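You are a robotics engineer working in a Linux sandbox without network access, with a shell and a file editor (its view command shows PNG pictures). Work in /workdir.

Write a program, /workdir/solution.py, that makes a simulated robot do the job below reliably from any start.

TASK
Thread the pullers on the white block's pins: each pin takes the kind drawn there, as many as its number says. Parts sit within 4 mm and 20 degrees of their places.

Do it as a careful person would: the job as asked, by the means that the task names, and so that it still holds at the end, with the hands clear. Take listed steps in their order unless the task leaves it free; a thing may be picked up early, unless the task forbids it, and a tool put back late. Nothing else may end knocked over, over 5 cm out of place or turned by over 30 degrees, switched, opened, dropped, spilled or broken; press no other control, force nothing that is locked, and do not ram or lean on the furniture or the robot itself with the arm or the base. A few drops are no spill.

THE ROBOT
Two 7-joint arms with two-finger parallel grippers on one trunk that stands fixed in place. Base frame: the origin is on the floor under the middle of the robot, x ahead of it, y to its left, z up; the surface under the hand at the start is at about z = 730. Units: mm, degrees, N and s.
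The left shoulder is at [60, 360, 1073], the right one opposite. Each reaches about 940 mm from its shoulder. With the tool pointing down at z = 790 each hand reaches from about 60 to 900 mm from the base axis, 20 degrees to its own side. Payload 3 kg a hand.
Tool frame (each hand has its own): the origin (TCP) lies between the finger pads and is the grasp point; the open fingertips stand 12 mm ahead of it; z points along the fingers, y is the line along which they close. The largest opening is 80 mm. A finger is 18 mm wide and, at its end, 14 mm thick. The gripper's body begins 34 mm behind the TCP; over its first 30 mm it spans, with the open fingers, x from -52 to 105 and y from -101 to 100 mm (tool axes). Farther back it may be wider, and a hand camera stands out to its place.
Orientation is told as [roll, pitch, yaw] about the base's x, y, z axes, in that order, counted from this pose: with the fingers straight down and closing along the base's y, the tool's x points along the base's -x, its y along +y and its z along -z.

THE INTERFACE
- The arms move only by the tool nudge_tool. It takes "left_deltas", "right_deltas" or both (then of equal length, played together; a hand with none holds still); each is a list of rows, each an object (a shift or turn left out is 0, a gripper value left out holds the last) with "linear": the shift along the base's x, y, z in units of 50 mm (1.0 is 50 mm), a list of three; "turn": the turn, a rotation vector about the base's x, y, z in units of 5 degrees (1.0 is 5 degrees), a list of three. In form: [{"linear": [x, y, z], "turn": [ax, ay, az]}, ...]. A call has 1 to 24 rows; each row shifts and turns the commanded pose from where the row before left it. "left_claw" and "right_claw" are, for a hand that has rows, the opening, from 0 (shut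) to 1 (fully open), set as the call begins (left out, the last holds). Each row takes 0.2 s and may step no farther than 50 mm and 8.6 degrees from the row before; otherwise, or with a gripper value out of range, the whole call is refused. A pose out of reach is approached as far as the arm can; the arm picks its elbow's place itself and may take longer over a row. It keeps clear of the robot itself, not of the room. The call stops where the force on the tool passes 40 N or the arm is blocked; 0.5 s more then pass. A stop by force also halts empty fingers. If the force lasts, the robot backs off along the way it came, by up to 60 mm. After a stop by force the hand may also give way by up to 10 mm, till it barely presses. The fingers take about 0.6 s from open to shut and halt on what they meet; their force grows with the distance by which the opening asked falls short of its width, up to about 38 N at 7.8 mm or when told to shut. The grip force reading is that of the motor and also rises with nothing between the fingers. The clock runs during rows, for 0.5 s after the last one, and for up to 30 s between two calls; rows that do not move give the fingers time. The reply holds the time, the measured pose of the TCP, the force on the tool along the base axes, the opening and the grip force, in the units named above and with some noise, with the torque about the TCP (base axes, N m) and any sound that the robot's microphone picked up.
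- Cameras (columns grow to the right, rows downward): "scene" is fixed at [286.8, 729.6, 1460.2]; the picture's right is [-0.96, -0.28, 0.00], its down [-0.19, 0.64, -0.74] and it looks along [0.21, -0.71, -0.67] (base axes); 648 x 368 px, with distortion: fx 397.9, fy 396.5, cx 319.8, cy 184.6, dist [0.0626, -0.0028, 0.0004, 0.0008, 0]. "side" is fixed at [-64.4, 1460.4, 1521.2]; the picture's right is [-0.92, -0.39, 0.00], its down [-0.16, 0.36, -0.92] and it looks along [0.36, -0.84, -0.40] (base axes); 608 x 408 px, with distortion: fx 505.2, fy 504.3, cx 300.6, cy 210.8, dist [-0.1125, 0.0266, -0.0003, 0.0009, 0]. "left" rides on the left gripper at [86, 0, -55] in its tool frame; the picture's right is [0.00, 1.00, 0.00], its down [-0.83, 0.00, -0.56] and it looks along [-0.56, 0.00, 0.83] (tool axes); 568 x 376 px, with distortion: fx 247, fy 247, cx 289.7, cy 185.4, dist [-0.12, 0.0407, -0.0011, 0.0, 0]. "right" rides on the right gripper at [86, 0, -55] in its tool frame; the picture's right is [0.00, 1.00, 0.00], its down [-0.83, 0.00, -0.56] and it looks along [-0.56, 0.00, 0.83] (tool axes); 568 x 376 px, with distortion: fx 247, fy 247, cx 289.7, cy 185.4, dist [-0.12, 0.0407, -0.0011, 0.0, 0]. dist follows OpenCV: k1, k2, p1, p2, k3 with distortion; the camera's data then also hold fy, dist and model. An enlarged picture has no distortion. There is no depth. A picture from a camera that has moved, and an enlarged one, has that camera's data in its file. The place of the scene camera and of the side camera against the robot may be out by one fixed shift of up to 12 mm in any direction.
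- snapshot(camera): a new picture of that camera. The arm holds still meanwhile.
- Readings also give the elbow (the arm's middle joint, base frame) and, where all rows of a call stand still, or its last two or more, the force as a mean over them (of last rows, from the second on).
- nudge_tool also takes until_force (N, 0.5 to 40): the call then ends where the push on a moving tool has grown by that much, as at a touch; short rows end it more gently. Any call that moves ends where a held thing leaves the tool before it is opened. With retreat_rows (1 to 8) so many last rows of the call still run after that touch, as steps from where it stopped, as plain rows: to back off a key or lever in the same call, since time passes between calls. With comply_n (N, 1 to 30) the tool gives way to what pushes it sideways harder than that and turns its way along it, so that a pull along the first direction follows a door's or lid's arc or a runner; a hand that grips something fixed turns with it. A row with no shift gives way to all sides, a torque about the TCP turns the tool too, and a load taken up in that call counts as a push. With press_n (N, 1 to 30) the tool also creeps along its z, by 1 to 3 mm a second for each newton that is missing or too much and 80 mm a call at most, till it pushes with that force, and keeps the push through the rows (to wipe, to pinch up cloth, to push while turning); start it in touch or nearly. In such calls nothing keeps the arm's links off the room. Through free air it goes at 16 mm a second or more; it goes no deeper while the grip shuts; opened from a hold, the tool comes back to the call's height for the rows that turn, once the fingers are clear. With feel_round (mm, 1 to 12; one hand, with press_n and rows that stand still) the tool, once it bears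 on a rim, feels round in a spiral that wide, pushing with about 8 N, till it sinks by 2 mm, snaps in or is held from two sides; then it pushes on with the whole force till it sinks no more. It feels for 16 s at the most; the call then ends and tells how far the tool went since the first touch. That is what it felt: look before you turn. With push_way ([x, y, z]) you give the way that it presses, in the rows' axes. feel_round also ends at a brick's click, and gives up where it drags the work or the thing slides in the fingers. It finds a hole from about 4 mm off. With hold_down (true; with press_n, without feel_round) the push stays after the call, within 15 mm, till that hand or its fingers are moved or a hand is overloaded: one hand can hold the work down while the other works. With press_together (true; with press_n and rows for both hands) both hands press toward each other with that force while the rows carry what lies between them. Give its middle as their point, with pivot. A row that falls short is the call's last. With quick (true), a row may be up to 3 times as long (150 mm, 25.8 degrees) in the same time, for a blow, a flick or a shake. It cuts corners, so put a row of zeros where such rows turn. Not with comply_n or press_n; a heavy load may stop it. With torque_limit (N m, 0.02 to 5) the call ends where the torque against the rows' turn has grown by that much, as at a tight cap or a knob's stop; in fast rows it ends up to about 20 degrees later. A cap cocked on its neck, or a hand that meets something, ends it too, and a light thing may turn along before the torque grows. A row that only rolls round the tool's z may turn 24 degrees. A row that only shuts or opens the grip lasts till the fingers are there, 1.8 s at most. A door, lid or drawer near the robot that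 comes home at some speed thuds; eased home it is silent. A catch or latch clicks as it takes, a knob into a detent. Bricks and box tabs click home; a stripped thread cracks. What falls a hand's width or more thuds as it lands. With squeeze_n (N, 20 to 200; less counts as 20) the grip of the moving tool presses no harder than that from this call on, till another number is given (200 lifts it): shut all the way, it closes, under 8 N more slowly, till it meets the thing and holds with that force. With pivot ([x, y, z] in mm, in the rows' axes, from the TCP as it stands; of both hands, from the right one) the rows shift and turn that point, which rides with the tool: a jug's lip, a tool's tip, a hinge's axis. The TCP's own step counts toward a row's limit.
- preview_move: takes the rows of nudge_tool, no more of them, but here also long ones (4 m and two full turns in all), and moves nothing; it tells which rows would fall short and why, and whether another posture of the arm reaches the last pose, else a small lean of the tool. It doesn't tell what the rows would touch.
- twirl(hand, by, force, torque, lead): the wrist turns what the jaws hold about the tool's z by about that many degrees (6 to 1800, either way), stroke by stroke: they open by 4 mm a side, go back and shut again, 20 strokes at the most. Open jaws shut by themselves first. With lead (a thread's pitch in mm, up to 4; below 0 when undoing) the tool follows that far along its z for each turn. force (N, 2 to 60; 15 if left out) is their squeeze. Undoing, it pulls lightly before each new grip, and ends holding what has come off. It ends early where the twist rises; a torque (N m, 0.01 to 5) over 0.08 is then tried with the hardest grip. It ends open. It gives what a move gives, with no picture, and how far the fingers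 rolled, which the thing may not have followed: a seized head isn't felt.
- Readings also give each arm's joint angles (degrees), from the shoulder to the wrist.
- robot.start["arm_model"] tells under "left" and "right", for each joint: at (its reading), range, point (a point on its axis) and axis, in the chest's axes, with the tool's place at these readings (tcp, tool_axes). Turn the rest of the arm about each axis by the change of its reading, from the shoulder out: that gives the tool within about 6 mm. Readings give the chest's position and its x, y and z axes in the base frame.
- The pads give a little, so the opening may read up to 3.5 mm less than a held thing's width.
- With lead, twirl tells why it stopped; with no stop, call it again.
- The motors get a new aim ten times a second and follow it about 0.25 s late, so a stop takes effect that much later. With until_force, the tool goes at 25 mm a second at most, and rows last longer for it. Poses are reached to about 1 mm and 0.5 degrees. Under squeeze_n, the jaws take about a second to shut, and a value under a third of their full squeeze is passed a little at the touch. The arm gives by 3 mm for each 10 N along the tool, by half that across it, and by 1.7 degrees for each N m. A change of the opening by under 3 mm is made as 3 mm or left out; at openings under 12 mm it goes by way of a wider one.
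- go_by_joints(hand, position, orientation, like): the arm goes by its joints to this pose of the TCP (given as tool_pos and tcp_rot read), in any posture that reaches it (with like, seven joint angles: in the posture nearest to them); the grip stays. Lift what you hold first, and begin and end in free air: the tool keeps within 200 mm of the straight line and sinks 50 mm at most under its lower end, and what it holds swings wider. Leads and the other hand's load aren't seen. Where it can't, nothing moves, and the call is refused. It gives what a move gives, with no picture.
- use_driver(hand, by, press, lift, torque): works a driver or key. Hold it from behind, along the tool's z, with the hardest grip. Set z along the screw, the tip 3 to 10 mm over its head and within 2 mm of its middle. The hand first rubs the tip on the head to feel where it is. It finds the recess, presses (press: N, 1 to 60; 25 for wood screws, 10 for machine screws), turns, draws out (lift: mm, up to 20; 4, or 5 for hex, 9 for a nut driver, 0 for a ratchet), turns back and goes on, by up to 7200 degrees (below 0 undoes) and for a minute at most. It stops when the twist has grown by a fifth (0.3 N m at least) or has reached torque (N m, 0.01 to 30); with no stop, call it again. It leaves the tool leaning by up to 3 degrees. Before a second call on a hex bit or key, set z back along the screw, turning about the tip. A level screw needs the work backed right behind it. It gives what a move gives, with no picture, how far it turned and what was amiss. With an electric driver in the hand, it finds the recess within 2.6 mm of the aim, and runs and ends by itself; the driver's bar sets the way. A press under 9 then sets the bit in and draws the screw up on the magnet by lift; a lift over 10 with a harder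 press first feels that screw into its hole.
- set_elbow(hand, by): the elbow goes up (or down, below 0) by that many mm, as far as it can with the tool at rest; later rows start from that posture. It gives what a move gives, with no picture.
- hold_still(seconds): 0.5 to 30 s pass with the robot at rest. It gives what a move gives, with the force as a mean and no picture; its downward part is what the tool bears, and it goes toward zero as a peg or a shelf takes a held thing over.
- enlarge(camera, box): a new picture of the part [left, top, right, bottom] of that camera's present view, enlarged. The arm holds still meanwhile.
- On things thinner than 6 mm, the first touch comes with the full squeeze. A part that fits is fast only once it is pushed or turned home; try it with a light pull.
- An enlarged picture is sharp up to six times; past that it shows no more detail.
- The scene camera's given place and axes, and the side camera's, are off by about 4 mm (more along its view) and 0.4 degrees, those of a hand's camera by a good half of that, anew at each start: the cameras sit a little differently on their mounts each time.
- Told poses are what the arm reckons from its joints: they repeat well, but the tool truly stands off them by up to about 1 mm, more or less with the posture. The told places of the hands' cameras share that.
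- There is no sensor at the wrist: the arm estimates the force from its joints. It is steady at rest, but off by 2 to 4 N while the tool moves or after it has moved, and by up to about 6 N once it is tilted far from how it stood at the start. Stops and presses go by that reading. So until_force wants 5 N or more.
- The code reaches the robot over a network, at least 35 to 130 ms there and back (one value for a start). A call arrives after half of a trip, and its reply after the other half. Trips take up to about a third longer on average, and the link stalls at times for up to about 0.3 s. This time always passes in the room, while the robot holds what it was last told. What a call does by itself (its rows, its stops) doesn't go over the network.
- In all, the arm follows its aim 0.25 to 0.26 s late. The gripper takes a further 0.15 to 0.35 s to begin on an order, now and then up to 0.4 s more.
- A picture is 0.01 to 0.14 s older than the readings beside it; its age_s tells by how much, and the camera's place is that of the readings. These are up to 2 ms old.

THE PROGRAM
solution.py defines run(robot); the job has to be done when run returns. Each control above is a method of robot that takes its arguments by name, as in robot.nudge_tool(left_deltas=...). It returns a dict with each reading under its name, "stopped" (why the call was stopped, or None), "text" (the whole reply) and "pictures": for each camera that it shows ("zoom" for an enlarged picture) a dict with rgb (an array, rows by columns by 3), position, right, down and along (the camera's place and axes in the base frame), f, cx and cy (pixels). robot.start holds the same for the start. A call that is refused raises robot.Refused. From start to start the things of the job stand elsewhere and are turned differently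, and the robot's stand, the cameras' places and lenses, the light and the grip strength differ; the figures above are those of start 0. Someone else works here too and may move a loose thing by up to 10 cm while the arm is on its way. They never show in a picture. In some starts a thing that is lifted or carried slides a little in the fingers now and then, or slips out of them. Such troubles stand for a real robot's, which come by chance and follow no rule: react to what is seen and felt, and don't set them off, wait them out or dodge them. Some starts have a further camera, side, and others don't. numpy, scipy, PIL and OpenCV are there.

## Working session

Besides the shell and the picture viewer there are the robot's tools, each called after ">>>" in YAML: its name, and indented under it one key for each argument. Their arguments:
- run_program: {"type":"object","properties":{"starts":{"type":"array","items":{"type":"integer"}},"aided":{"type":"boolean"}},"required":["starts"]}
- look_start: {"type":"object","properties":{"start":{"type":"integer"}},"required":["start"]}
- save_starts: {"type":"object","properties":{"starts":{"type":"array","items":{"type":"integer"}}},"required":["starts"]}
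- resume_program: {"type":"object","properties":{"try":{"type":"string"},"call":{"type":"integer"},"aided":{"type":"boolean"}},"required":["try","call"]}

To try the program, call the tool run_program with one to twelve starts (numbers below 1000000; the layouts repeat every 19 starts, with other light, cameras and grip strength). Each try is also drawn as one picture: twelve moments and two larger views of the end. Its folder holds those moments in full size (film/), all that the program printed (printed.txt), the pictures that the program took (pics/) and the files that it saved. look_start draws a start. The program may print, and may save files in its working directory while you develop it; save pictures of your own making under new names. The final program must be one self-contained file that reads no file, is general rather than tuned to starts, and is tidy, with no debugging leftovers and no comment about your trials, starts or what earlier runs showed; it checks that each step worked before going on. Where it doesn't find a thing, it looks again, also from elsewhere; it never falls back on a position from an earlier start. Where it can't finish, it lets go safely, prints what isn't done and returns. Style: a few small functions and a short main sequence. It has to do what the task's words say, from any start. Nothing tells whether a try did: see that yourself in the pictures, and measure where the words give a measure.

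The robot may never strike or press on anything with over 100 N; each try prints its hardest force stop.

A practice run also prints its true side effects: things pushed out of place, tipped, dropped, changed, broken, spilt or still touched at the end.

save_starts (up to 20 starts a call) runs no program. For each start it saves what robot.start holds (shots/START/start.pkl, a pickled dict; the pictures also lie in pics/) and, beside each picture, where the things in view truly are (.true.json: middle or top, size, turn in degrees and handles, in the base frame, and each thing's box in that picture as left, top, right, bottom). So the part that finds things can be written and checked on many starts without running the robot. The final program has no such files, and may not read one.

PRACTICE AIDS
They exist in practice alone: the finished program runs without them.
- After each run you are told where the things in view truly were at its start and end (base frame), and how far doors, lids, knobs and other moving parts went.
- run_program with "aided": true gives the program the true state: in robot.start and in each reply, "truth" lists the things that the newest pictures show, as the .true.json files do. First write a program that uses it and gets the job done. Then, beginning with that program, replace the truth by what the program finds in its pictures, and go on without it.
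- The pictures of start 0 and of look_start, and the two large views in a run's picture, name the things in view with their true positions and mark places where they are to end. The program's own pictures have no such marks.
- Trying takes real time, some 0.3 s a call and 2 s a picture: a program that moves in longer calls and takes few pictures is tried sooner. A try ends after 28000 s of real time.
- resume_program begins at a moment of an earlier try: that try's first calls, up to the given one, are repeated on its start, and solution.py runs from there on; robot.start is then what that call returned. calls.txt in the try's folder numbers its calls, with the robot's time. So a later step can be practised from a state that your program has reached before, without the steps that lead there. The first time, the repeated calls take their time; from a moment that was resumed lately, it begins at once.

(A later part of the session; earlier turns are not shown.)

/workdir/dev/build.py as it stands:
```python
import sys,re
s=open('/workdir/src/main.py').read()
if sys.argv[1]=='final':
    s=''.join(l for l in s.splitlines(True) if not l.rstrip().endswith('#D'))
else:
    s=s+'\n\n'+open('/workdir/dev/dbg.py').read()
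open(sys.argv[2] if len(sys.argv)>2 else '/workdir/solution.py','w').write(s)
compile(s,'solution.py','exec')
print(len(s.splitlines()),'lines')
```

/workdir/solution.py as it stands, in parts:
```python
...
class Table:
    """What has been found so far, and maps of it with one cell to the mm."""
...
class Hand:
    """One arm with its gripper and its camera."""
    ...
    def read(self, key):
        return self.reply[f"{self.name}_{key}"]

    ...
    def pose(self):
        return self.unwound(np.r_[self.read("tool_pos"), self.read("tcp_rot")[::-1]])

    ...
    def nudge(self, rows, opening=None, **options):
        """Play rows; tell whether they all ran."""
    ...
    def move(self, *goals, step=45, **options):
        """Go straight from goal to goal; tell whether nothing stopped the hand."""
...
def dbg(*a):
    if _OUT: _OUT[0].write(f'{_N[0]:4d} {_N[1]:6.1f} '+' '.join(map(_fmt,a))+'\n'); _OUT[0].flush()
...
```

>>> run_program:
  starts: [4,9]
  aided: true

```text
start 4: the program ran to its end; ended at 73 s after 39 calls; force stops 0; side effects: none; picture: runs/013_start4/film.png
truly, at the start (base frame, mm): ribbed bag puller middle [861.0, 332.0, 732.0], turned 74.0 degrees; ribbed bag puller middle [428.0, 107.0, 738.0], turned -41.0 degrees; ribbed bag puller middle [629.0, -271.0, 745.0], turned -98.0 degrees; ribbed bag puller middle [521.0, 419.0, 745.0], turned 59.0 degrees; ribbed bag puller middle [575.0, -295.0, 745.0], turned -43.0 degrees; ribbed bag puller middle [788.0, -235.0, 737.0], turned -49.0 degrees; ribbed bag puller middle [730.0, 405.0, 745.0], turned 145.0 degrees; ribbed bag puller middle [796.0, -304.0, 732.0], turned 15.0 degrees; teardrop bag puller middle [648.0, 306.0, 745.0], turned -177.0 degrees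; teardrop bag puller middle [485.0, -79.0, 741.0], turned -15.0 degrees; teardrop bag puller middle [698.0, -307.0, 745.0], turned -148.0 degrees; teardrop bag puller middle [424.0, 174.0, 737.0], turned -47.0 degrees; teardrop bag puller middle [503.0, 115.0, 741.0], turned 142.0 degrees; teardrop bag puller middle [579.0, 324.0, 745.0], turned -73.0 degrees; long bag puller middle [727.0, -179.0, 745.0], turned 82.0 degrees; long bag puller middle [532.0, -271.0, 745.0], turned 84.0 degrees
truly, at the end (base frame, mm): ribbed bag puller middle [861.0, 332.0, 732.0], turned 74.0 degrees; ribbed bag puller middle [428.0, 107.0, 738.0], turned -41.0 degrees; ribbed bag puller middle [629.0, -271.0, 745.0], turned -98.0 degrees; ribbed bag puller middle [521.0, 419.0, 745.0], turned 59.0 degrees; ribbed bag puller middle [575.0, -295.0, 745.0], turned -43.0 degrees; ribbed bag puller middle [788.0, -235.0, 737.0], turned -49.0 degrees; ribbed bag puller middle [730.0, 405.0, 745.0], turned 145.0 degrees; ribbed bag puller middle [796.0, -304.0, 732.0], turned 15.0 degrees; teardrop bag puller middle [648.0, 306.0, 745.0], turned -177.0 degrees; teardrop bag puller middle [485.0, -79.0, 741.0], turned -15.0 degrees; teardrop bag puller middle [698.0, -307.0, 745.0], turned -148.0 degrees; teardrop bag puller middle [424.0, 174.0, 737.0], turned -47.0 degrees; teardrop bag puller middle [503.0, 115.0, 741.0], turned 142.0 degrees; teardrop bag puller middle [579.0, 324.0, 745.0], turned -73.0 degrees; long bag puller middle [727.0, -179.0, 745.0], turned 82.0 degrees; long bag puller middle [532.0, -271.0, 745.0], turned 84.0 degrees
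Stopped early: stopped in row 24 (right hand): the arm was blocked (forearm on something outside); the commanded pose is now the measured one
Not done: a pin for ribbed pullers holds 0 of 3.
Not done: a pin for teardrop pullers holds 0 of 3.
Not done: a pin for long pullers holds 0 of 1.
Not done: a pin for ribbed pullers holds 0 of 2.
Not done: a pin for long pullers holds 0 of 3.
Not done: a pin for teardrop pullers holds 0 of 1.
Not done: a pin for teardrop pullers holds 0 of 2.
Not done: a pin for long pullers holds 0 of 2.
Not done: a pin for ribbed pullers holds 0 of 3.

start 9: the program ran to its end; ended at 420 s after 268 calls; force stops 0; side effects: count tab is still touched; picture: runs/013_start9/film.png
truly, at the start (base frame, mm): ribbed bag puller middle [791.0, 96.0, 745.0], turned 153.0 degrees; ribbed bag puller middle [523.0, 156.0, 745.0], turned 116.0 degrees; ribbed bag puller middle [524.0, -443.0, 745.0], turned -132.0 degrees; ribbed bag puller middle [554.0, 312.0, 738.0], turned 139.0 degrees; ribbed bag puller middle [519.0, -385.0, 745.0], turned 116.0 degrees; ribbed bag puller middle [729.0, -462.0, 745.0], turned -53.0 degrees; ribbed bag puller middle [789.0, 150.0, 745.0], turned -157.0 degrees; ribbed bag puller middle [840.0, -335.0, 732.0], turned -120.0 degrees; teardrop bag puller middle [502.0, -57.0, 741.0], turned -121.0 degrees; teardrop bag puller middle [584.0, -400.0, 745.0], turned 84.0 degrees; teardrop bag puller middle [849.0, -456.0, 732.0], turned -15.0 degrees; teardrop bag puller middle [472.0, 261.0, 732.0], turned -78.0 degrees; teardrop bag puller middle [475.0, -140.0, 738.0], turned 39.0 degrees; teardrop bag puller middle [515.0, 18.0, 741.0], turned 164.0 degrees; long bag puller middle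 [777.0, -379.0, 745.0], turned 82.0 degrees; long bag puller middle [582.0, -471.0, 745.0], turned 84.0 degrees
truly, at the end (base frame, mm): ribbed bag puller middle [631.0, -31.0, 786.0], turned -90.0 degrees; ribbed bag puller middle [523.0, 156.0, 784.0], turned 119.0 degrees; ribbed bag puller middle [631.0, -216.0, 791.0], turned -90.0 degrees; ribbed bag puller middle [554.0, 312.0, 738.0], turned 140.0 degrees; ribbed bag puller middle [631.0, -215.0, 796.0], turned -89.0 degrees; ribbed bag puller middle [632.0, -214.0, 786.0], turned -90.0 degrees; ribbed bag puller middle [789.0, 150.0, 745.0], turned -157.0 degrees; ribbed bag puller middle [632.0, -124.0, 786.0], turned -90.0 degrees; teardrop bag puller middle [502.0, -57.0, 741.0], turned -121.0 degrees; teardrop bag puller middle [583.0, -399.0, 745.0], turned 84.0 degrees; teardrop bag puller middle [849.0, -456.0, 732.0], turned -15.0 degrees; teardrop bag puller middle [472.0, 261.0, 732.0], turned -78.0 degrees; teardrop bag puller middle [474.0, -140.0, 738.0], turned 40.0 degrees; teardrop bag puller middle [515.0, 18.0, 741.0], turned 164.0 degrees; long bag puller middle [776.0, -379.0, 745.0], turned 82.0 degrees; long bag puller middle [581.0, -471.0, 745.0], turned 84.0 degrees
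```

```bash
cd /workdir; tail -n 12 runs/013_start4/out.txt | cut -c1-420; echo; tail -n 8 runs/013_start4/calls.txt | cut -c1-200; echo; grep -v "   found\|pin " runs/013_start9/out.txt | cut -c1-220 | sed -n 5,90p
```

```text
  31   53.8 pin long 1 [697.9 -1.3 784.0 -89.9] [58.2 -75.8] 0.35 0.24 0.51
  31   53.8 pin ribbed 2 [582.1 90.5 784.0 -90.0] [-57.7 15.9] 0.56 0.33 0.32
  31   53.8 pin long 3 [697.9 90.6 784.0 -90.0] [58.1 16.1] 0.34 0.24 0.52
  31   53.8 pin teardrop 1 [639.9 90.3 784.0 -89.9] [0.1 15.8] 0.29 0.52 0.27
  31   53.8 pin teardrop 2 [639.8 182.1 784.0 -89.9] [0.1 107.5] 0.26 0.45 0.21
  31   53.8 pin long 2 [697.5 182.1 784.0 -89.8] [57.8 107.6] 0.34 0.24 0.50
  31   53.8 pin ribbed 3 [582.1 182.2 784.0 -89.8] [-57.7 107.6] 0.53 0.28 0.34
  31   53.8   #1 pins None [639.8 74.5 0.0 0.0 0.0 0.0]
  37   66.2     ! nudge_tool stopped in row 24 (right hand): the arm was blocked (forearm on something outside); the commanded pose is now the measured one [742.8, -322.7, 1030.4] [0.0, 20.9, 167.6] [-51.2, 32.8, 63.2, 105.7, -50.2, 46.8, -133.0]
  37   66.2    STOPPED EARLY stopped in row 24 (right hand): the arm was blocked (forearm on something outside); the commanded pose is now the measured one
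  37   66.2 END [(0, 3), (0, 3), (0, 1), (0, 2), (0, 3), (0, 1), (0, 2), (0, 2), (0, 3)] 0
  39   73.3 cpu 5.90 elbows -472.00 406.30

32 57.6 s nudge_tool
33 58.8 s nudge_tool
34 58.9 s enlarge
35 60.6 s nudge_tool
36 60.6 s enlarge
37 66.2 s nudge_tool
38 71.5 s nudge_tool
39 73.3 s go_by_joints

  64  101.3 board [655.6 -125.6 0.0 0.1 0.0 0.0] [-35.3 -0.3 0.0 0.4 0.0 0.0] 0.08
  64  101.3   #2 survey None None found 20
  64  101.3 FETCH ribbed [731.4 -461.2 745.6] try 1 right
  69  118.3   #3 above ribbed [720.8 -450.6 743.0 306.6 0.0 0.0] score 0.78 ground 0.00
  69  118.3    grasp right [719.0 -448.2 755.0 126.6 0.0 0.0] 13.96 21.96 10.99 direct
  71  121.5   #4 hover ribbed [721.0 -452.2 743.0 306.5 0.0 0.0] score 0.87 by [0.2 -1.5 -0.1]
  77  130.3    shut 12.80 13.96 45.20 [-0.2 -0.1 0.2 -0.5 -0.1 0.0]
  81  135.0   #5 digit None [632.4 -200.3 784.0 -89.7 0.0 0.0] marks [([0.5, 0.0], 229, 3, 3)]
  82  135.0   #6 held ribbed [-0.8 -1.1 -12.2 -178.8 -0.1 0.0] score 0.68 by [2.3 -0.8 0.8] prior [-3.0 -0.3 -12.2 -179.6 -0.1 -0.0] name right gap 12.80
  83  136.3    over [0.0 -0.1 -0.3 -0.4 -0.3 -0.1] truth ribb [-14.6 -0.4 -9.8] yaw -178.7 tilt 0
  84  141.7    threading [0.7 0.0 0.3 -0.5 -0.2 -0.1] [-0.5, -0.5, 1.6] 12.80 d): the force on the tool changed by as mu
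  87  145.4   #7 seated ribbed [633.1 -199.9 784.0 -90.5 0.0 0.0] score 0.61 off [0.1 0.4 -0.8]
  87  145.4 FETCH ribbed [524.9 -442.8 744.8] try 1 right
  90  148.6   #8 above ribbed [534.4 -432.9 743.0 227.8 0.0 0.0] score 0.78 ground 10.00
  92  150.8   #9 inspect ribbed [534.0 -433.0 742.5 228.0 -6.5 -2.1] score 0.73 floor 743.00 flat 0.77 off 0.62 chose flat
  92  150.8    grasp right [535.8 -431.4 755.0 47.8 0.0 0.0] 13.96 18.96 42.99 indirect
  96  158.4   #10 hover ribbed [534.8 -432.6 743.0 227.9 0.0 0.0] score 0.86 by [0.3 0.2 0.0]
 101  166.3    shut 12.80 13.96 44.80 [0.2 -1.2 1.1 0.2 0.5 -0.1]
 102  167.7    set down [666.3 -448.3 756.1 60.1 0.5 -0.1] [664.8 -448.8 743.0 -120.0 0.0 0.0]
 108  177.4 FETCH ribbed [657.8 -461.0 745.5] try 2 right
 110  179.3   #11 above ribbed [666.0 -451.2 743.0 236.4 0.0 0.0] score 0.75 ground 0.00
 110  179.3    grasp right [667.6 -448.7 755.0 56.4 0.0 0.0] 13.96 21.96 10.10 direct
 112  181.3   #12 hover ribbed [666.4 -450.9 743.0 236.7 0.0 0.0] score 0.87 by [0.4 0.2 0.2]
 117  189.4    shut 12.80 13.96 44.80 [0.5 -0.6 0.4 -0.0 0.5 0.0]
 121  193.7   #13 digit None [632.4 -200.3 784.0 -89.7 0.0 0.0] marks [([-0.1, -0.1], 228, 3, 3)]
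 122  193.7   #14 held ribbed [-3.9 -1.3 -12.4 177.4 0.5 0.0] score 0.64 by [-1.2 -2.0 -2.9] prior [-2.7 0.7 -12.4 -179.7 0.5 0.0] name right gap 12.80
 123  194.9    over [-0.1 0.5 -0.6 -0.1 0.1 0.0] truth ribb [-18.3 0.7 -9.8] yaw 177.2 tilt 0
 124  199.3    threading [0.5 -0.4 -0.0 -0.2 0.3 0.0] [-0.8, 0.1, 3.7] 12.80 
 127  203.3   #15 seated ribbed [632.5 -201.7 789.0 -90.3 0.0 0.0] score 0.59 off [0.1 -1.3 -0.6]
 127  203.3 FETCH ribbed [519.6 -387.1 744.4] try 1 right
 130  206.0   #16 above ribbed [526.0 -397.8 743.0 116.0 0.0 0.0] score 0.81 ground 0.00
 130  206.0    grasp right [527.3 -400.5 756.0 296.0 0.0 0.0] 13.96 18.96 17.44 direct
 132  210.9   #17 hover ribbed [526.7 -399.2 743.0 116.1 0.0 0.0] score 0.84 by [0.7 -1.3 0.1]
 137  218.5    shut 12.40 13.96 44.90 [-0.2 -0.5 0.6 0.0 0.1 0.0]
 141  225.6   #18 digit None [632.4 -200.3 784.0 -89.7 0.0 0.0] marks [([-0.0, -0.3], 227, 3, 3)]
 142  225.6   #19 held ribbed [-5.2 -1.0 -13.6 -179.3 0.1 0.0] score 0.69 by [-1.8 -1.5 0.6] prior [-3.3 0.4 -13.6 -179.9 0.1 0.0] name right gap 12.40
 143  227.0    over [0.3 0.0 -0.5 0.4 0.0 -0.1] truth ribb [-18.7 -0.3 -11.1] yaw -179.0 tilt 0
 144  230.6    threading [0.3 0.3 -0.0 0.4 0.0 -0.1] [1.3, -0.3, 2.9] 12.40 
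 147  234.5   #20 seated ribbed [632.5 -201.3 794.0 -88.8 0.0 0.0] score 0.59 off [0.1 -0.8 0.9]
 147  234.5 FETCH ribbed [841.1 -334.6 734.0] try 1 right
 150  237.4   #21 above ribbed [847.5 -323.2 730.0 240.0 0.0 0.0] score 0.70 ground 9.00
 153  240.4   #22 inspect ribbed [847.2 -323.4 730.1 240.5 -3.9 2.2] score 0.73 floor 730.00 flat 0.78 off 0.58 chose flat
 153  240.4    grasp right [844.3 -336.8 743.1 -12.0 -8.0 0.0] 41.89 46.89 57.99 indirect
 156  246.1   #23 hover ribbed [848.3 -323.2 730.0 239.8 0.0 0.0] score 0.58 by [0.8 -0.0 -0.1]
 160  253.9    shut 32.80 41.89 2.50 [2.1 -0.1 2.6 0.0 -0.3 0.0]
 162  257.9    PICK FAILED
 162  257.9 FETCH ribbed [841.3 -335.3 732.5] try 2 right
 165  263.2   #24 above ribbed [851.7 -328.7 730.0 225.0 0.0 0.0] score 0.72 ground 31.00
 168  266.3   #25 inspect ribbed [851.8 -328.9 731.2 225.0 0.5 2.8] score 0.72 floor 730.00 flat 0.71 off 0.63 chose flat
 168  266.3    DRAG [842.7 -342.1 748.7 0.0 -16.0 0.0] [25.5 -25.5 0.0]
 171  271.8   #26 hover ribbed [851.5 -328.3 730.0 224.9 0.0 0.0] score 0.47 by [-0.2 0.4 -0.1]
 175  280.7    dragged [0.3 0.7 0.6 0.3 0.0 -0.1] [24.9 -24.1 -0.1 0.1 -0.2 0.0] [0.2, 2.0, 4.4]
 176  282.1 FETCH ribbed [866.5 -362.2 732.5] try 3 right
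 179  288.1   #27 above ribbed [875.2 -353.5 730.0 225.1 0.0 0.0] score 0.71 ground 0.00
 179  288.1    grasp right [864.0 -364.8 744.0 45.1 -16.0 0.0] 15.00 23.00 39.60 indirect
 182  293.2   #28 hover ribbed [875.7 -353.5 730.0 224.8 0.0 0.0] score 0.86 by [0.5 -0.0 -0.3]
 186  300.8    shut 13.60 15.00 45.10 [0.2 1.2 0.4 -0.1 0.1 -0.3]
 187  302.2    set down [761.8 -461.8 757.4 30.2 -15.9 -0.3] [775.1 -454.8 743.0 -150.0 0.0 0.0]
 193  312.2 FETCH ribbed [762.9 -461.8 745.5] try 4 right
 195  314.3   #29 above ribbed [775.5 -454.1 743.0 209.8 0.0 0.0] score 0.69 ground 0.00
 195  314.3    grasp right [778.1 -452.6 755.0 29.8 0.0 0.0] 13.96 21.96 10.36 direct
 197  316.1   #30 hover ribbed [775.9 -454.6 743.0 209.9 0.0 0.0] score 0.85 by [0.4 -0.5 0.0]
 202  323.9    shut 12.80 13.96 44.70 [0.6 0.1 1.0 0.1 -0.3 0.0]
 206  328.8   #31 digit None [633.4 -109.0 784.0 -89.7 0.0 0.0] marks [([-1.3, 0.4], 224, 2, 2)]
 207  328.8   #32 held ribbed [-3.1 -0.4 -13.0 178.0 -0.3 0.0] score 0.67 by [0.5 -0.6 -2.0] prior [-3.6 0.2 -13.0 180.0 -0.3 0.0] name right gap 12.80
 210  331.6    over [0.6 0.1 0.0 -0.1 0.1 0.2] truth ribb [-18.9 0.8 -10.0] yaw 177.8 tilt 1
 211  337.0    threading [0.7 0.6 -0.1 -0.1 0.1 0.2] [0.3, -0.6, 1.3] 12.80 d): the force on the tool changed by as mu
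 214  340.8   #33 seated ribbed [633.1 -109.7 784.0 -90.5 0.0 0.0] score 0.61 off [1.0 -1.2 -0.8]
 214  340.8 FETCH ribbed [790.1 95.3 745.6] try 1 left
 218  348.4   #34 above ribbed [802.2 87.9 743.0 152.3 0.0 0.0] score 0.69 ground 18.00
 220  350.0   #35 inspect ribbed [802.2 87.9 746.3 152.6 0.2 2.6] score 0.68 floor 743.00 flat 0.75 off 1.62 chose flat
 220  350.0    grasp left [788.1 95.3 756.0 332.3 0.0 0.0] 15.00 23.00 33.17 indirect
 222  353.3   #36 hover ribbed [803.5 88.8 743.0 152.4 0.0 0.0] score 0.78 by [1.3 1.0 0.1]
 228  362.0    shut 13.60 15.00 45.10 [0.7 0.8 0.8 0.0 0.0 -0.3]
 229  363.4    set down [656.3 122.5 756.8 -0.1 0.0 -0.3] [672.1 121.4 743.0 180.0 0.0 0.0]
 235  372.7 FETCH ribbed [658.1 121.4 745.5] try 2 left
 237  374.1   #37 above ribbed [671.7 124.3 743.0 179.2 0.0 0.0] score 0.78 ground 0.00
 237  374.1    grasp left [674.7 124.3 755.0 179.2 0.0 0.0] 13.96 21.96 9.88 direct
 240  380.5   #38 hover ribbed [671.1 123.1 743.0 179.4 0.0 0.0] score 0.82 by [-0.6 -1.2 0.2]
 244  387.8    shut 12.80 13.96 45.10 [-0.0 0.5 0.3 -0.2 -0.2 0.0]
 248  393.3   #39 digit None [633.6 -17.0 784.0 -90.4 0.0 0.0] marks [([-1.3, -0.2], 229, 3, 3)]
 249  393.3   #40 held ribbed [4.2 0.7 -12.3 0.1 0.2 0.0] score 0.59 by [1.3 0.2 -0.3] prior [2.9 0.5 -12.3 0.4 0.2 0.0] name left gap 12.80
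 252  395.9    over [-0.1 -0.7 0.1 -0.2 0.2 0.3] truth ribb [16.7 0.6 -10.3] yaw 0.7 tilt 0
 253  401.2    threading [-0.1 0.0 0.2 -0.2 0.1 0.2] [-0.3, -1.4, 2.8] 12.80 ): the force on the tool changed by as muc
 256  405.4   #41 seated ribbed [632.4 -17.8 784.0 -90.5 0.0 0.0] score 0.57 off [0.1 -0.6 -0.0]
 256  405.4 FETCH ribbed [522.1 155.1 745.6] try 1 left
```

View /workdir/runs/013_start4/film.png

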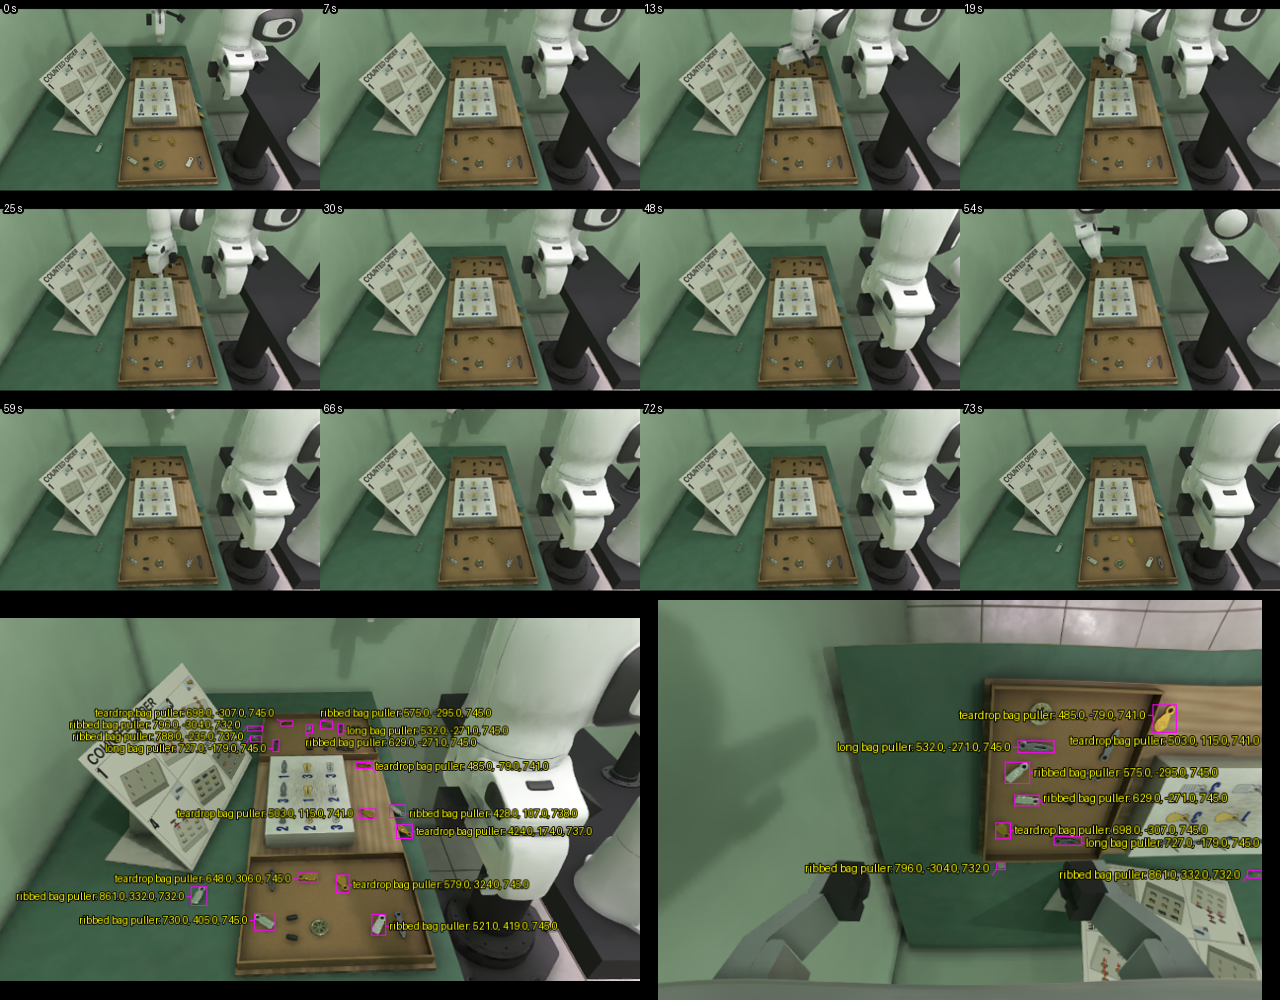

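```bash
cd /workdir; cat > dev/exp_elbow.py <<'EOF'

def _run(robot):
    table = Table()
    hands = [Hand(robot, name, table) for name in ("left", "right")]
    hands[0].other, hands[1].other = hands[1], hands[0]
    h=hands[1]
    def say(t): dbg(t,h.pose,np.array(h.read('joint angles')),np.array(h.read('elbow')))
    def up(by=100):
        h.reply=robot.set_elbow(hand='right',by=by); say('set_elbow %d'%by); dbg(h.reply['stopped'],h.reply['text'][:150].replace('\n',' | '))
    say('start')
    h.move(np.array([600,-300,1000,0,0,0.])); say('moved'); up()
    for k in range(4):
        h.nudge([{"turn":[0,0,4]}]*2); say('roll 40')
    up(); up()
    for k in range(4):
        h.nudge([{"turn":[0,0,-4]}]*2); say('roll -40')
    up()
    for yaw in (40,80,120,160):
        h.move(np.array([600,-300,1000,yaw,0,0.])); say('move'); up(30)
    for yaw in (0,170,-60,170,0):
        q=list(h.read('joint angles')); q[6]-=yaw-h.pose[3]
        h.reply=robot.go_by_joints(hand='right',position=[600,-300,1000],orientation=[0,0,yaw],like=q); say('joints')
    for p in ((750,-300,900,0,20,0),(450,-400,800,0,20,0),(450,-400,800,90,20,0),(450,-400,800,170,20,0),(750,-400,850,170,20,0),(750,-400,850,170,0,0),(600,-100,850,90,0,0),(600,-400,850,90,0,0)):
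        h.move(np.array(p,float)); say('move'); up()
    h.move(np.array([600,-300,1000,0,0,0.]))
EOF
python3 dev/build.py dev; cat dev/exp_elbow.py >> solution.py
```

```text
1316 lines
```

>>> run_program:
  starts: [1]
  aided: true

```text
start 1: the program ran to its end; ended at 83 s after 43 calls; force stops 0; side effects: none; picture: runs/014_start1/film.png
truly, at the start (base frame, mm): ribbed bag puller middle [811.0, 184.0, 732.0], turned 56.0 degrees; ribbed bag puller middle [385.0, -58.0, 741.0], turned -44.0 degrees; ribbed bag puller middle [537.0, -497.0, 745.0], turned 91.0 degrees; ribbed bag puller middle [455.0, 130.0, 745.0], turned 128.0 degrees; ribbed bag puller middle [432.0, -362.0, 745.0], turned 144.0 degrees; ribbed bag puller middle [664.0, -294.0, 741.0], turned 175.0 degrees; ribbed bag puller middle [737.0, 179.0, 732.0], turned -162.0 degrees; ribbed bag puller middle [663.0, -200.0, 741.0], turned 110.0 degrees; teardrop bag puller middle [374.0, 78.0, 745.0], turned 4.0 degrees; teardrop bag puller middle [367.0, -514.0, 745.0], turned 161.0 degrees; teardrop bag puller middle [708.0, -376.0, 732.0], turned 150.0 degrees; teardrop bag puller middle [527.0, 167.0, 745.0], turned 131.0 degrees; teardrop bag puller middle [455.0, 312.0, 732.0], turned 1.0 degrees; teardrop bag puller middle [396.0, -177.0, 741.0], turned -110.0 degrees; long bag puller middle [627.0, -379.0, 745.0], turned 82.0 degrees; long bag puller middle [432.0, -471.0, 745.0], turned 84.0 degrees
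truly, at the end (base frame, mm): ribbed bag puller middle [811.0, 184.0, 732.0], turned 56.0 degrees; ribbed bag puller middle [385.0, -58.0, 741.0], turned -44.0 degrees; ribbed bag puller middle [537.0, -497.0, 745.0], turned 91.0 degrees; ribbed bag puller middle [455.0, 130.0, 745.0], turned 128.0 degrees; ribbed bag puller middle [432.0, -362.0, 745.0], turned 144.0 degrees; ribbed bag puller middle [664.0, -294.0, 741.0], turned 175.0 degrees; ribbed bag puller middle [737.0, 179.0, 732.0], turned -162.0 degrees; ribbed bag puller middle [663.0, -200.0, 741.0], turned 110.0 degrees; teardrop bag puller middle [374.0, 78.0, 745.0], turned 4.0 degrees; teardrop bag puller middle [367.0, -514.0, 745.0], turned 161.0 degrees; teardrop bag puller middle [708.0, -376.0, 732.0], turned 150.0 degrees; teardrop bag puller middle [527.0, 167.0, 745.0], turned 131.0 degrees; teardrop bag puller middle [455.0, 312.0, 732.0], turned 1.0 degrees; teardrop bag puller middle [396.0, -177.0, 741.0], turned -110.0 degrees; long bag puller middle [627.0, -379.0, 745.0], turned 82.0 degrees; long bag puller middle [432.0, -471.0, 745.0], turned 84.0 degrees
```

```bash
cd /workdir; grep -v "   !\|None" runs/014_start1/out.txt | cut -c1-170; grep -m3 None runs/014_start1/out.txt | cut -c1-250
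```

```text
   0    0.0 start [621.0 -249.0 1036.2 0.1 0.0 0.0] [6.5 6.1 4.8 116.3 -0.6 57.7 11.5] [174.2 -340.0 1379.0]
   1    1.0 moved [599.7 -300.1 999.8 0.1 0.0 0.1] [3.7 3.9 2.6 124.8 -0.1 51.2 6.2] [163.0 -349.9 1383.1]
   2    2.0 set_elbow 100 [599.8 -300.0 999.9 0.1 0.0 0.0] [3.8 3.9 2.6 124.7 -0.2 51.3 6.4] [163.1 -349.1 1383.1]
   3    3.0 roll 40 [599.9 -300.0 1000.0 40.2 0.1 0.1] [2.5 4.0 3.9 124.7 -0.3 51.4 -33.7] [164.0 -350.0 1383.0]
   4    4.0 roll 40 [599.9 -299.8 1000.0 80.4 0.0 0.1] [1.2 4.0 5.2 124.6 -0.5 51.5 -73.7] [164.0 -350.0 1382.0]
   5    5.1 roll 40 [599.9 -299.6 999.9 120.2 0.0 0.1] [-0.1 4.0 6.6 124.6 -0.7 51.5 -113.3] [164.0 -351.0 1382.0]
   6    6.1 roll 40 [600.0 -300.0 999.8 160.3 0.0 0.1] [-1.4 4.0 7.9 124.7 -0.8 51.3 -153.4] [164.0 -351.0 1382.0]
   7    7.1 set_elbow 100 [600.2 -300.1 999.8 159.9 0.0 0.1] [-1.4 4.0 7.8 124.7 -0.8 51.4 -152.9] [164.0 -351.0 1382.0]
   8    8.0 set_elbow 100 [600.2 -300.1 999.9 159.9 0.0 0.1] [-1.4 4.0 7.8 124.7 -0.8 51.4 -152.9] [164.0 -351.0 1382.0]
   9    9.1 roll -40 [600.3 -300.2 1000.0 119.7 0.0 0.1] [-0.1 4.1 6.5 124.6 -0.7 51.5 -112.9] [164.0 -351.0 1382.0]
  10   10.1 roll -40 [600.3 -300.6 1000.1 79.7 0.0 0.1] [1.1 4.1 5.2 124.5 -0.5 51.5 -73.1] [163.9 -350.0 1382.0]
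  11   11.2 roll -40 [599.6 -300.0 1000.0 39.6 0.0 0.1] [2.5 3.9 3.9 124.7 -0.3 51.4 -33.1] [162.8 -350.1 1383.1]
  12   12.2 roll -40 [600.2 -300.5 1000.0 -0.6 0.0 0.0] [3.7 3.9 2.6 124.8 -0.2 51.3 7.1] [162.8 -350.1 1383.1]
  13   13.1 set_elbow 100 [600.2 -300.5 1000.1 -0.2 0.0 0.0] [3.7 3.9 2.6 124.7 -0.2 51.3 6.6] [162.8 -350.1 1383.1]
  14   15.0 move [600.0 -300.1 1000.1 40.2 0.1 0.1] [2.4 4.0 3.9 124.7 -0.2 51.5 -33.7] [164.2 -350.0 1382.9]
  15   15.9 set_elbow 30 [599.9 -300.0 1000.0 40.0 0.0 0.1] [2.4 4.0 3.9 124.7 -0.2 51.5 -33.5] [164.2 -350.0 1382.9]
  16   17.7 move [599.9 -300.0 1000.1 80.2 0.0 0.2] [1.1 4.0 5.3 124.6 -0.4 51.6 -73.5] [164.1 -350.2 1381.9]
  17   18.7 set_elbow 30 [599.8 -300.0 1000.1 80.0 0.0 0.2] [1.2 4.0 5.2 124.6 -0.4 51.6 -73.3] [164.1 -349.9 1383.0]
  18   20.6 move [600.2 -299.5 999.8 120.4 0.1 -0.3] [-0.1 3.9 6.6 125.0 -0.6 50.8 -113.6] [163.0 -351.1 1383.0]
  19   21.5 set_elbow 30 [600.2 -299.5 999.7 120.2 0.1 -0.3] [-0.1 3.9 6.6 125.0 -0.6 50.8 -113.4] [163.0 -351.1 1383.0]
  20   23.3 move [600.6 -300.5 1000.1 160.0 0.1 0.1] [-1.4 4.0 7.8 124.7 -0.8 51.3 -153.1] [164.0 -351.0 1383.1]
  21   24.3 set_elbow 30 [599.8 -300.5 1000.0 159.8 0.1 0.1] [-1.4 3.9 7.8 124.8 -0.8 51.3 -152.9] [163.0 -351.1 1383.0]
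  22   28.9 joints [599.6 -300.1 1000.1 -0.1 0.0 -0.1] [3.7 3.9 2.7 124.8 -0.3 51.3 6.7] [163.0 -349.0 1383.1]
  23   33.7 joints [599.9 -299.5 1000.4 170.1 0.1 0.1] [-1.7 3.9 8.2 124.8 -0.8 51.3 -163.1] [163.1 -351.0 1382.7]
  24   40.0 joints [600.0 -300.3 1000.2 -59.9 -0.2 -0.1] [5.6 3.9 0.8 124.8 -0.4 51.3 66.5] [162.9 -348.9 1383.0]
  25   46.2 joints [600.2 -299.5 1000.4 170.1 0.0 0.1] [-1.8 4.0 8.3 124.6 -0.9 51.5 -163.1] [164.0 -351.2 1382.8]
  26   51.1 joints [600.1 -300.4 1000.0 -0.1 -0.1 0.1] [3.6 3.9 2.7 124.8 -0.2 51.2 6.5] [162.9 -350.0 1383.1]
  27   52.9 move [750.4 -298.6 900.4 0.1 20.1 0.2] [0.5 51.0 6.6 63.5 -3.0 85.6 6.3] [357.0 -347.9 1207.9]
  28   53.8 set_elbow 100 [749.5 -299.7 900.1 0.0 20.0 0.2] [0.4 50.8 6.6 64.0 -3.0 85.4 6.3] [356.9 -348.0 1208.8]
  29   56.8 move [451.1 -399.1 799.9 -0.1 20.2 -0.1] [-8.4 16.2 3.0 142.8 -4.2 41.2 -1.7] [225.9 -380.1 1354.0]
  30   57.8 set_elbow 100 [451.1 -399.1 799.9 -0.1 20.2 -0.1] [-8.4 16.2 3.0 142.8 -4.2 41.2 -1.7] [225.9 -380.1 1354.0]
  31   61.8 move [450.1 -401.1 800.2 90.3 19.9 -0.1] [-5.0 12.4 -0.7 151.8 -56.8 23.7 -41.8] [208.1 -373.9 1363.8]
  32   62.7 set_elbow 100 [450.0 -401.1 800.1 90.3 19.9 -0.1] [-4.9 12.4 -0.7 151.8 -56.8 23.7 -41.8] [208.1 -373.9 1363.8]
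  33   65.5 move [449.7 -400.6 800.1 170.2 20.2 0.1] [-20.9 17.6 6.3 142.5 -143.6 0.2 -41.7] [225.0 -413.1 1350.1]
  34   66.5 set_elbow 100 [449.6 -400.7 800.1 169.9 20.2 0.1] [-20.6 17.5 6.0 142.6 -143.2 0.2 -41.9] [225.0 -413.1 1350.1]
  35   69.4 move [749.2 -398.8 850.3 170.0 19.6 -0.1] [-35.6 42.2 33.2 105.5 -52.6 25.8 -137.7] [300.0 -477.2 1260.8]
  36   70.6 set_elbow 100 [750.0 -398.9 849.2 170.0 19.7 -0.2] [-21.9 37.7 18.0 107.5 -34.4 19.4 -148.5] [306.0 -432.0 1274.9]
  37   71.9 move [750.1 -400.1 851.1 170.2 -0.1 -0.2] [-25.0 43.8 25.8 92.2 -23.1 49.5 -160.5] [321.8 -441.9 1250.1]
  38   73.2 set_elbow 100 [749.3 -400.9 850.4 170.1 0.0 -0.2] [-17.1 41.5 16.1 92.9 -14.2 47.6 -165.3] [324.0 -417.0 1257.0]
  39   76.0 move [599.9 -99.6 850.5 89.8 0.2 0.4] [17.9 27.3 7.9 116.2 -6.0 37.3 -60.1] [264.0 -281.9 1316.0]
  40   77.0 set_elbow 100 [600.0 -99.4 850.6 90.1 0.1 0.4] [17.8 27.4 8.1 116.1 -5.9 37.3 -60.4] [264.0 -281.9 1316.0]
  41   79.0 move [600.2 -399.2 849.9 90.1 -0.3 -0.4] [-5.9 19.6 1.6 129.4 -0.5 30.7 -94.1] [243.1 -376.9 1342.9]
  42   80.0 set_elbow 100 [600.3 -399.0 850.0 90.0 -0.1 -0.4] [-5.7 19.6 1.4 129.4 -0.8 30.7 -93.7] [242.8 -376.1 1343.0]
  43   83.2 cpu 0.66 elbows -477.20 354.00
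   2    2.0 None time_s: 2.0 | left_tool_pos: [450.4, 248.1, 1060.6] | left_tcp_rot: [0.0, 0.0, 0.1] | left_force: [0.0, 1.4, 0.4] | left_moment: [0.1, 0.02, 0.09] | left_finger
   7    7.1 None time_s: 7.1 | left_tool_pos: [450.4, 248.1, 1060.6] | left_tcp_rot: [0.0, 0.0, 0.1] | left_force: [-0.2, 1.5, 0.5] | left_moment: [0.09, 0.01, 0.1] | left_finge
   8    8.0 None time_s: 8.0 | left_tool_pos: [450.4, 248.1, 1060.6] | left_tcp_rot: [0.0, 0.0, 0.1] | left_force: [-0.1, 1.3, 0.3] | left_moment: [0.1, 0.02, 0.09] | left_finge
```

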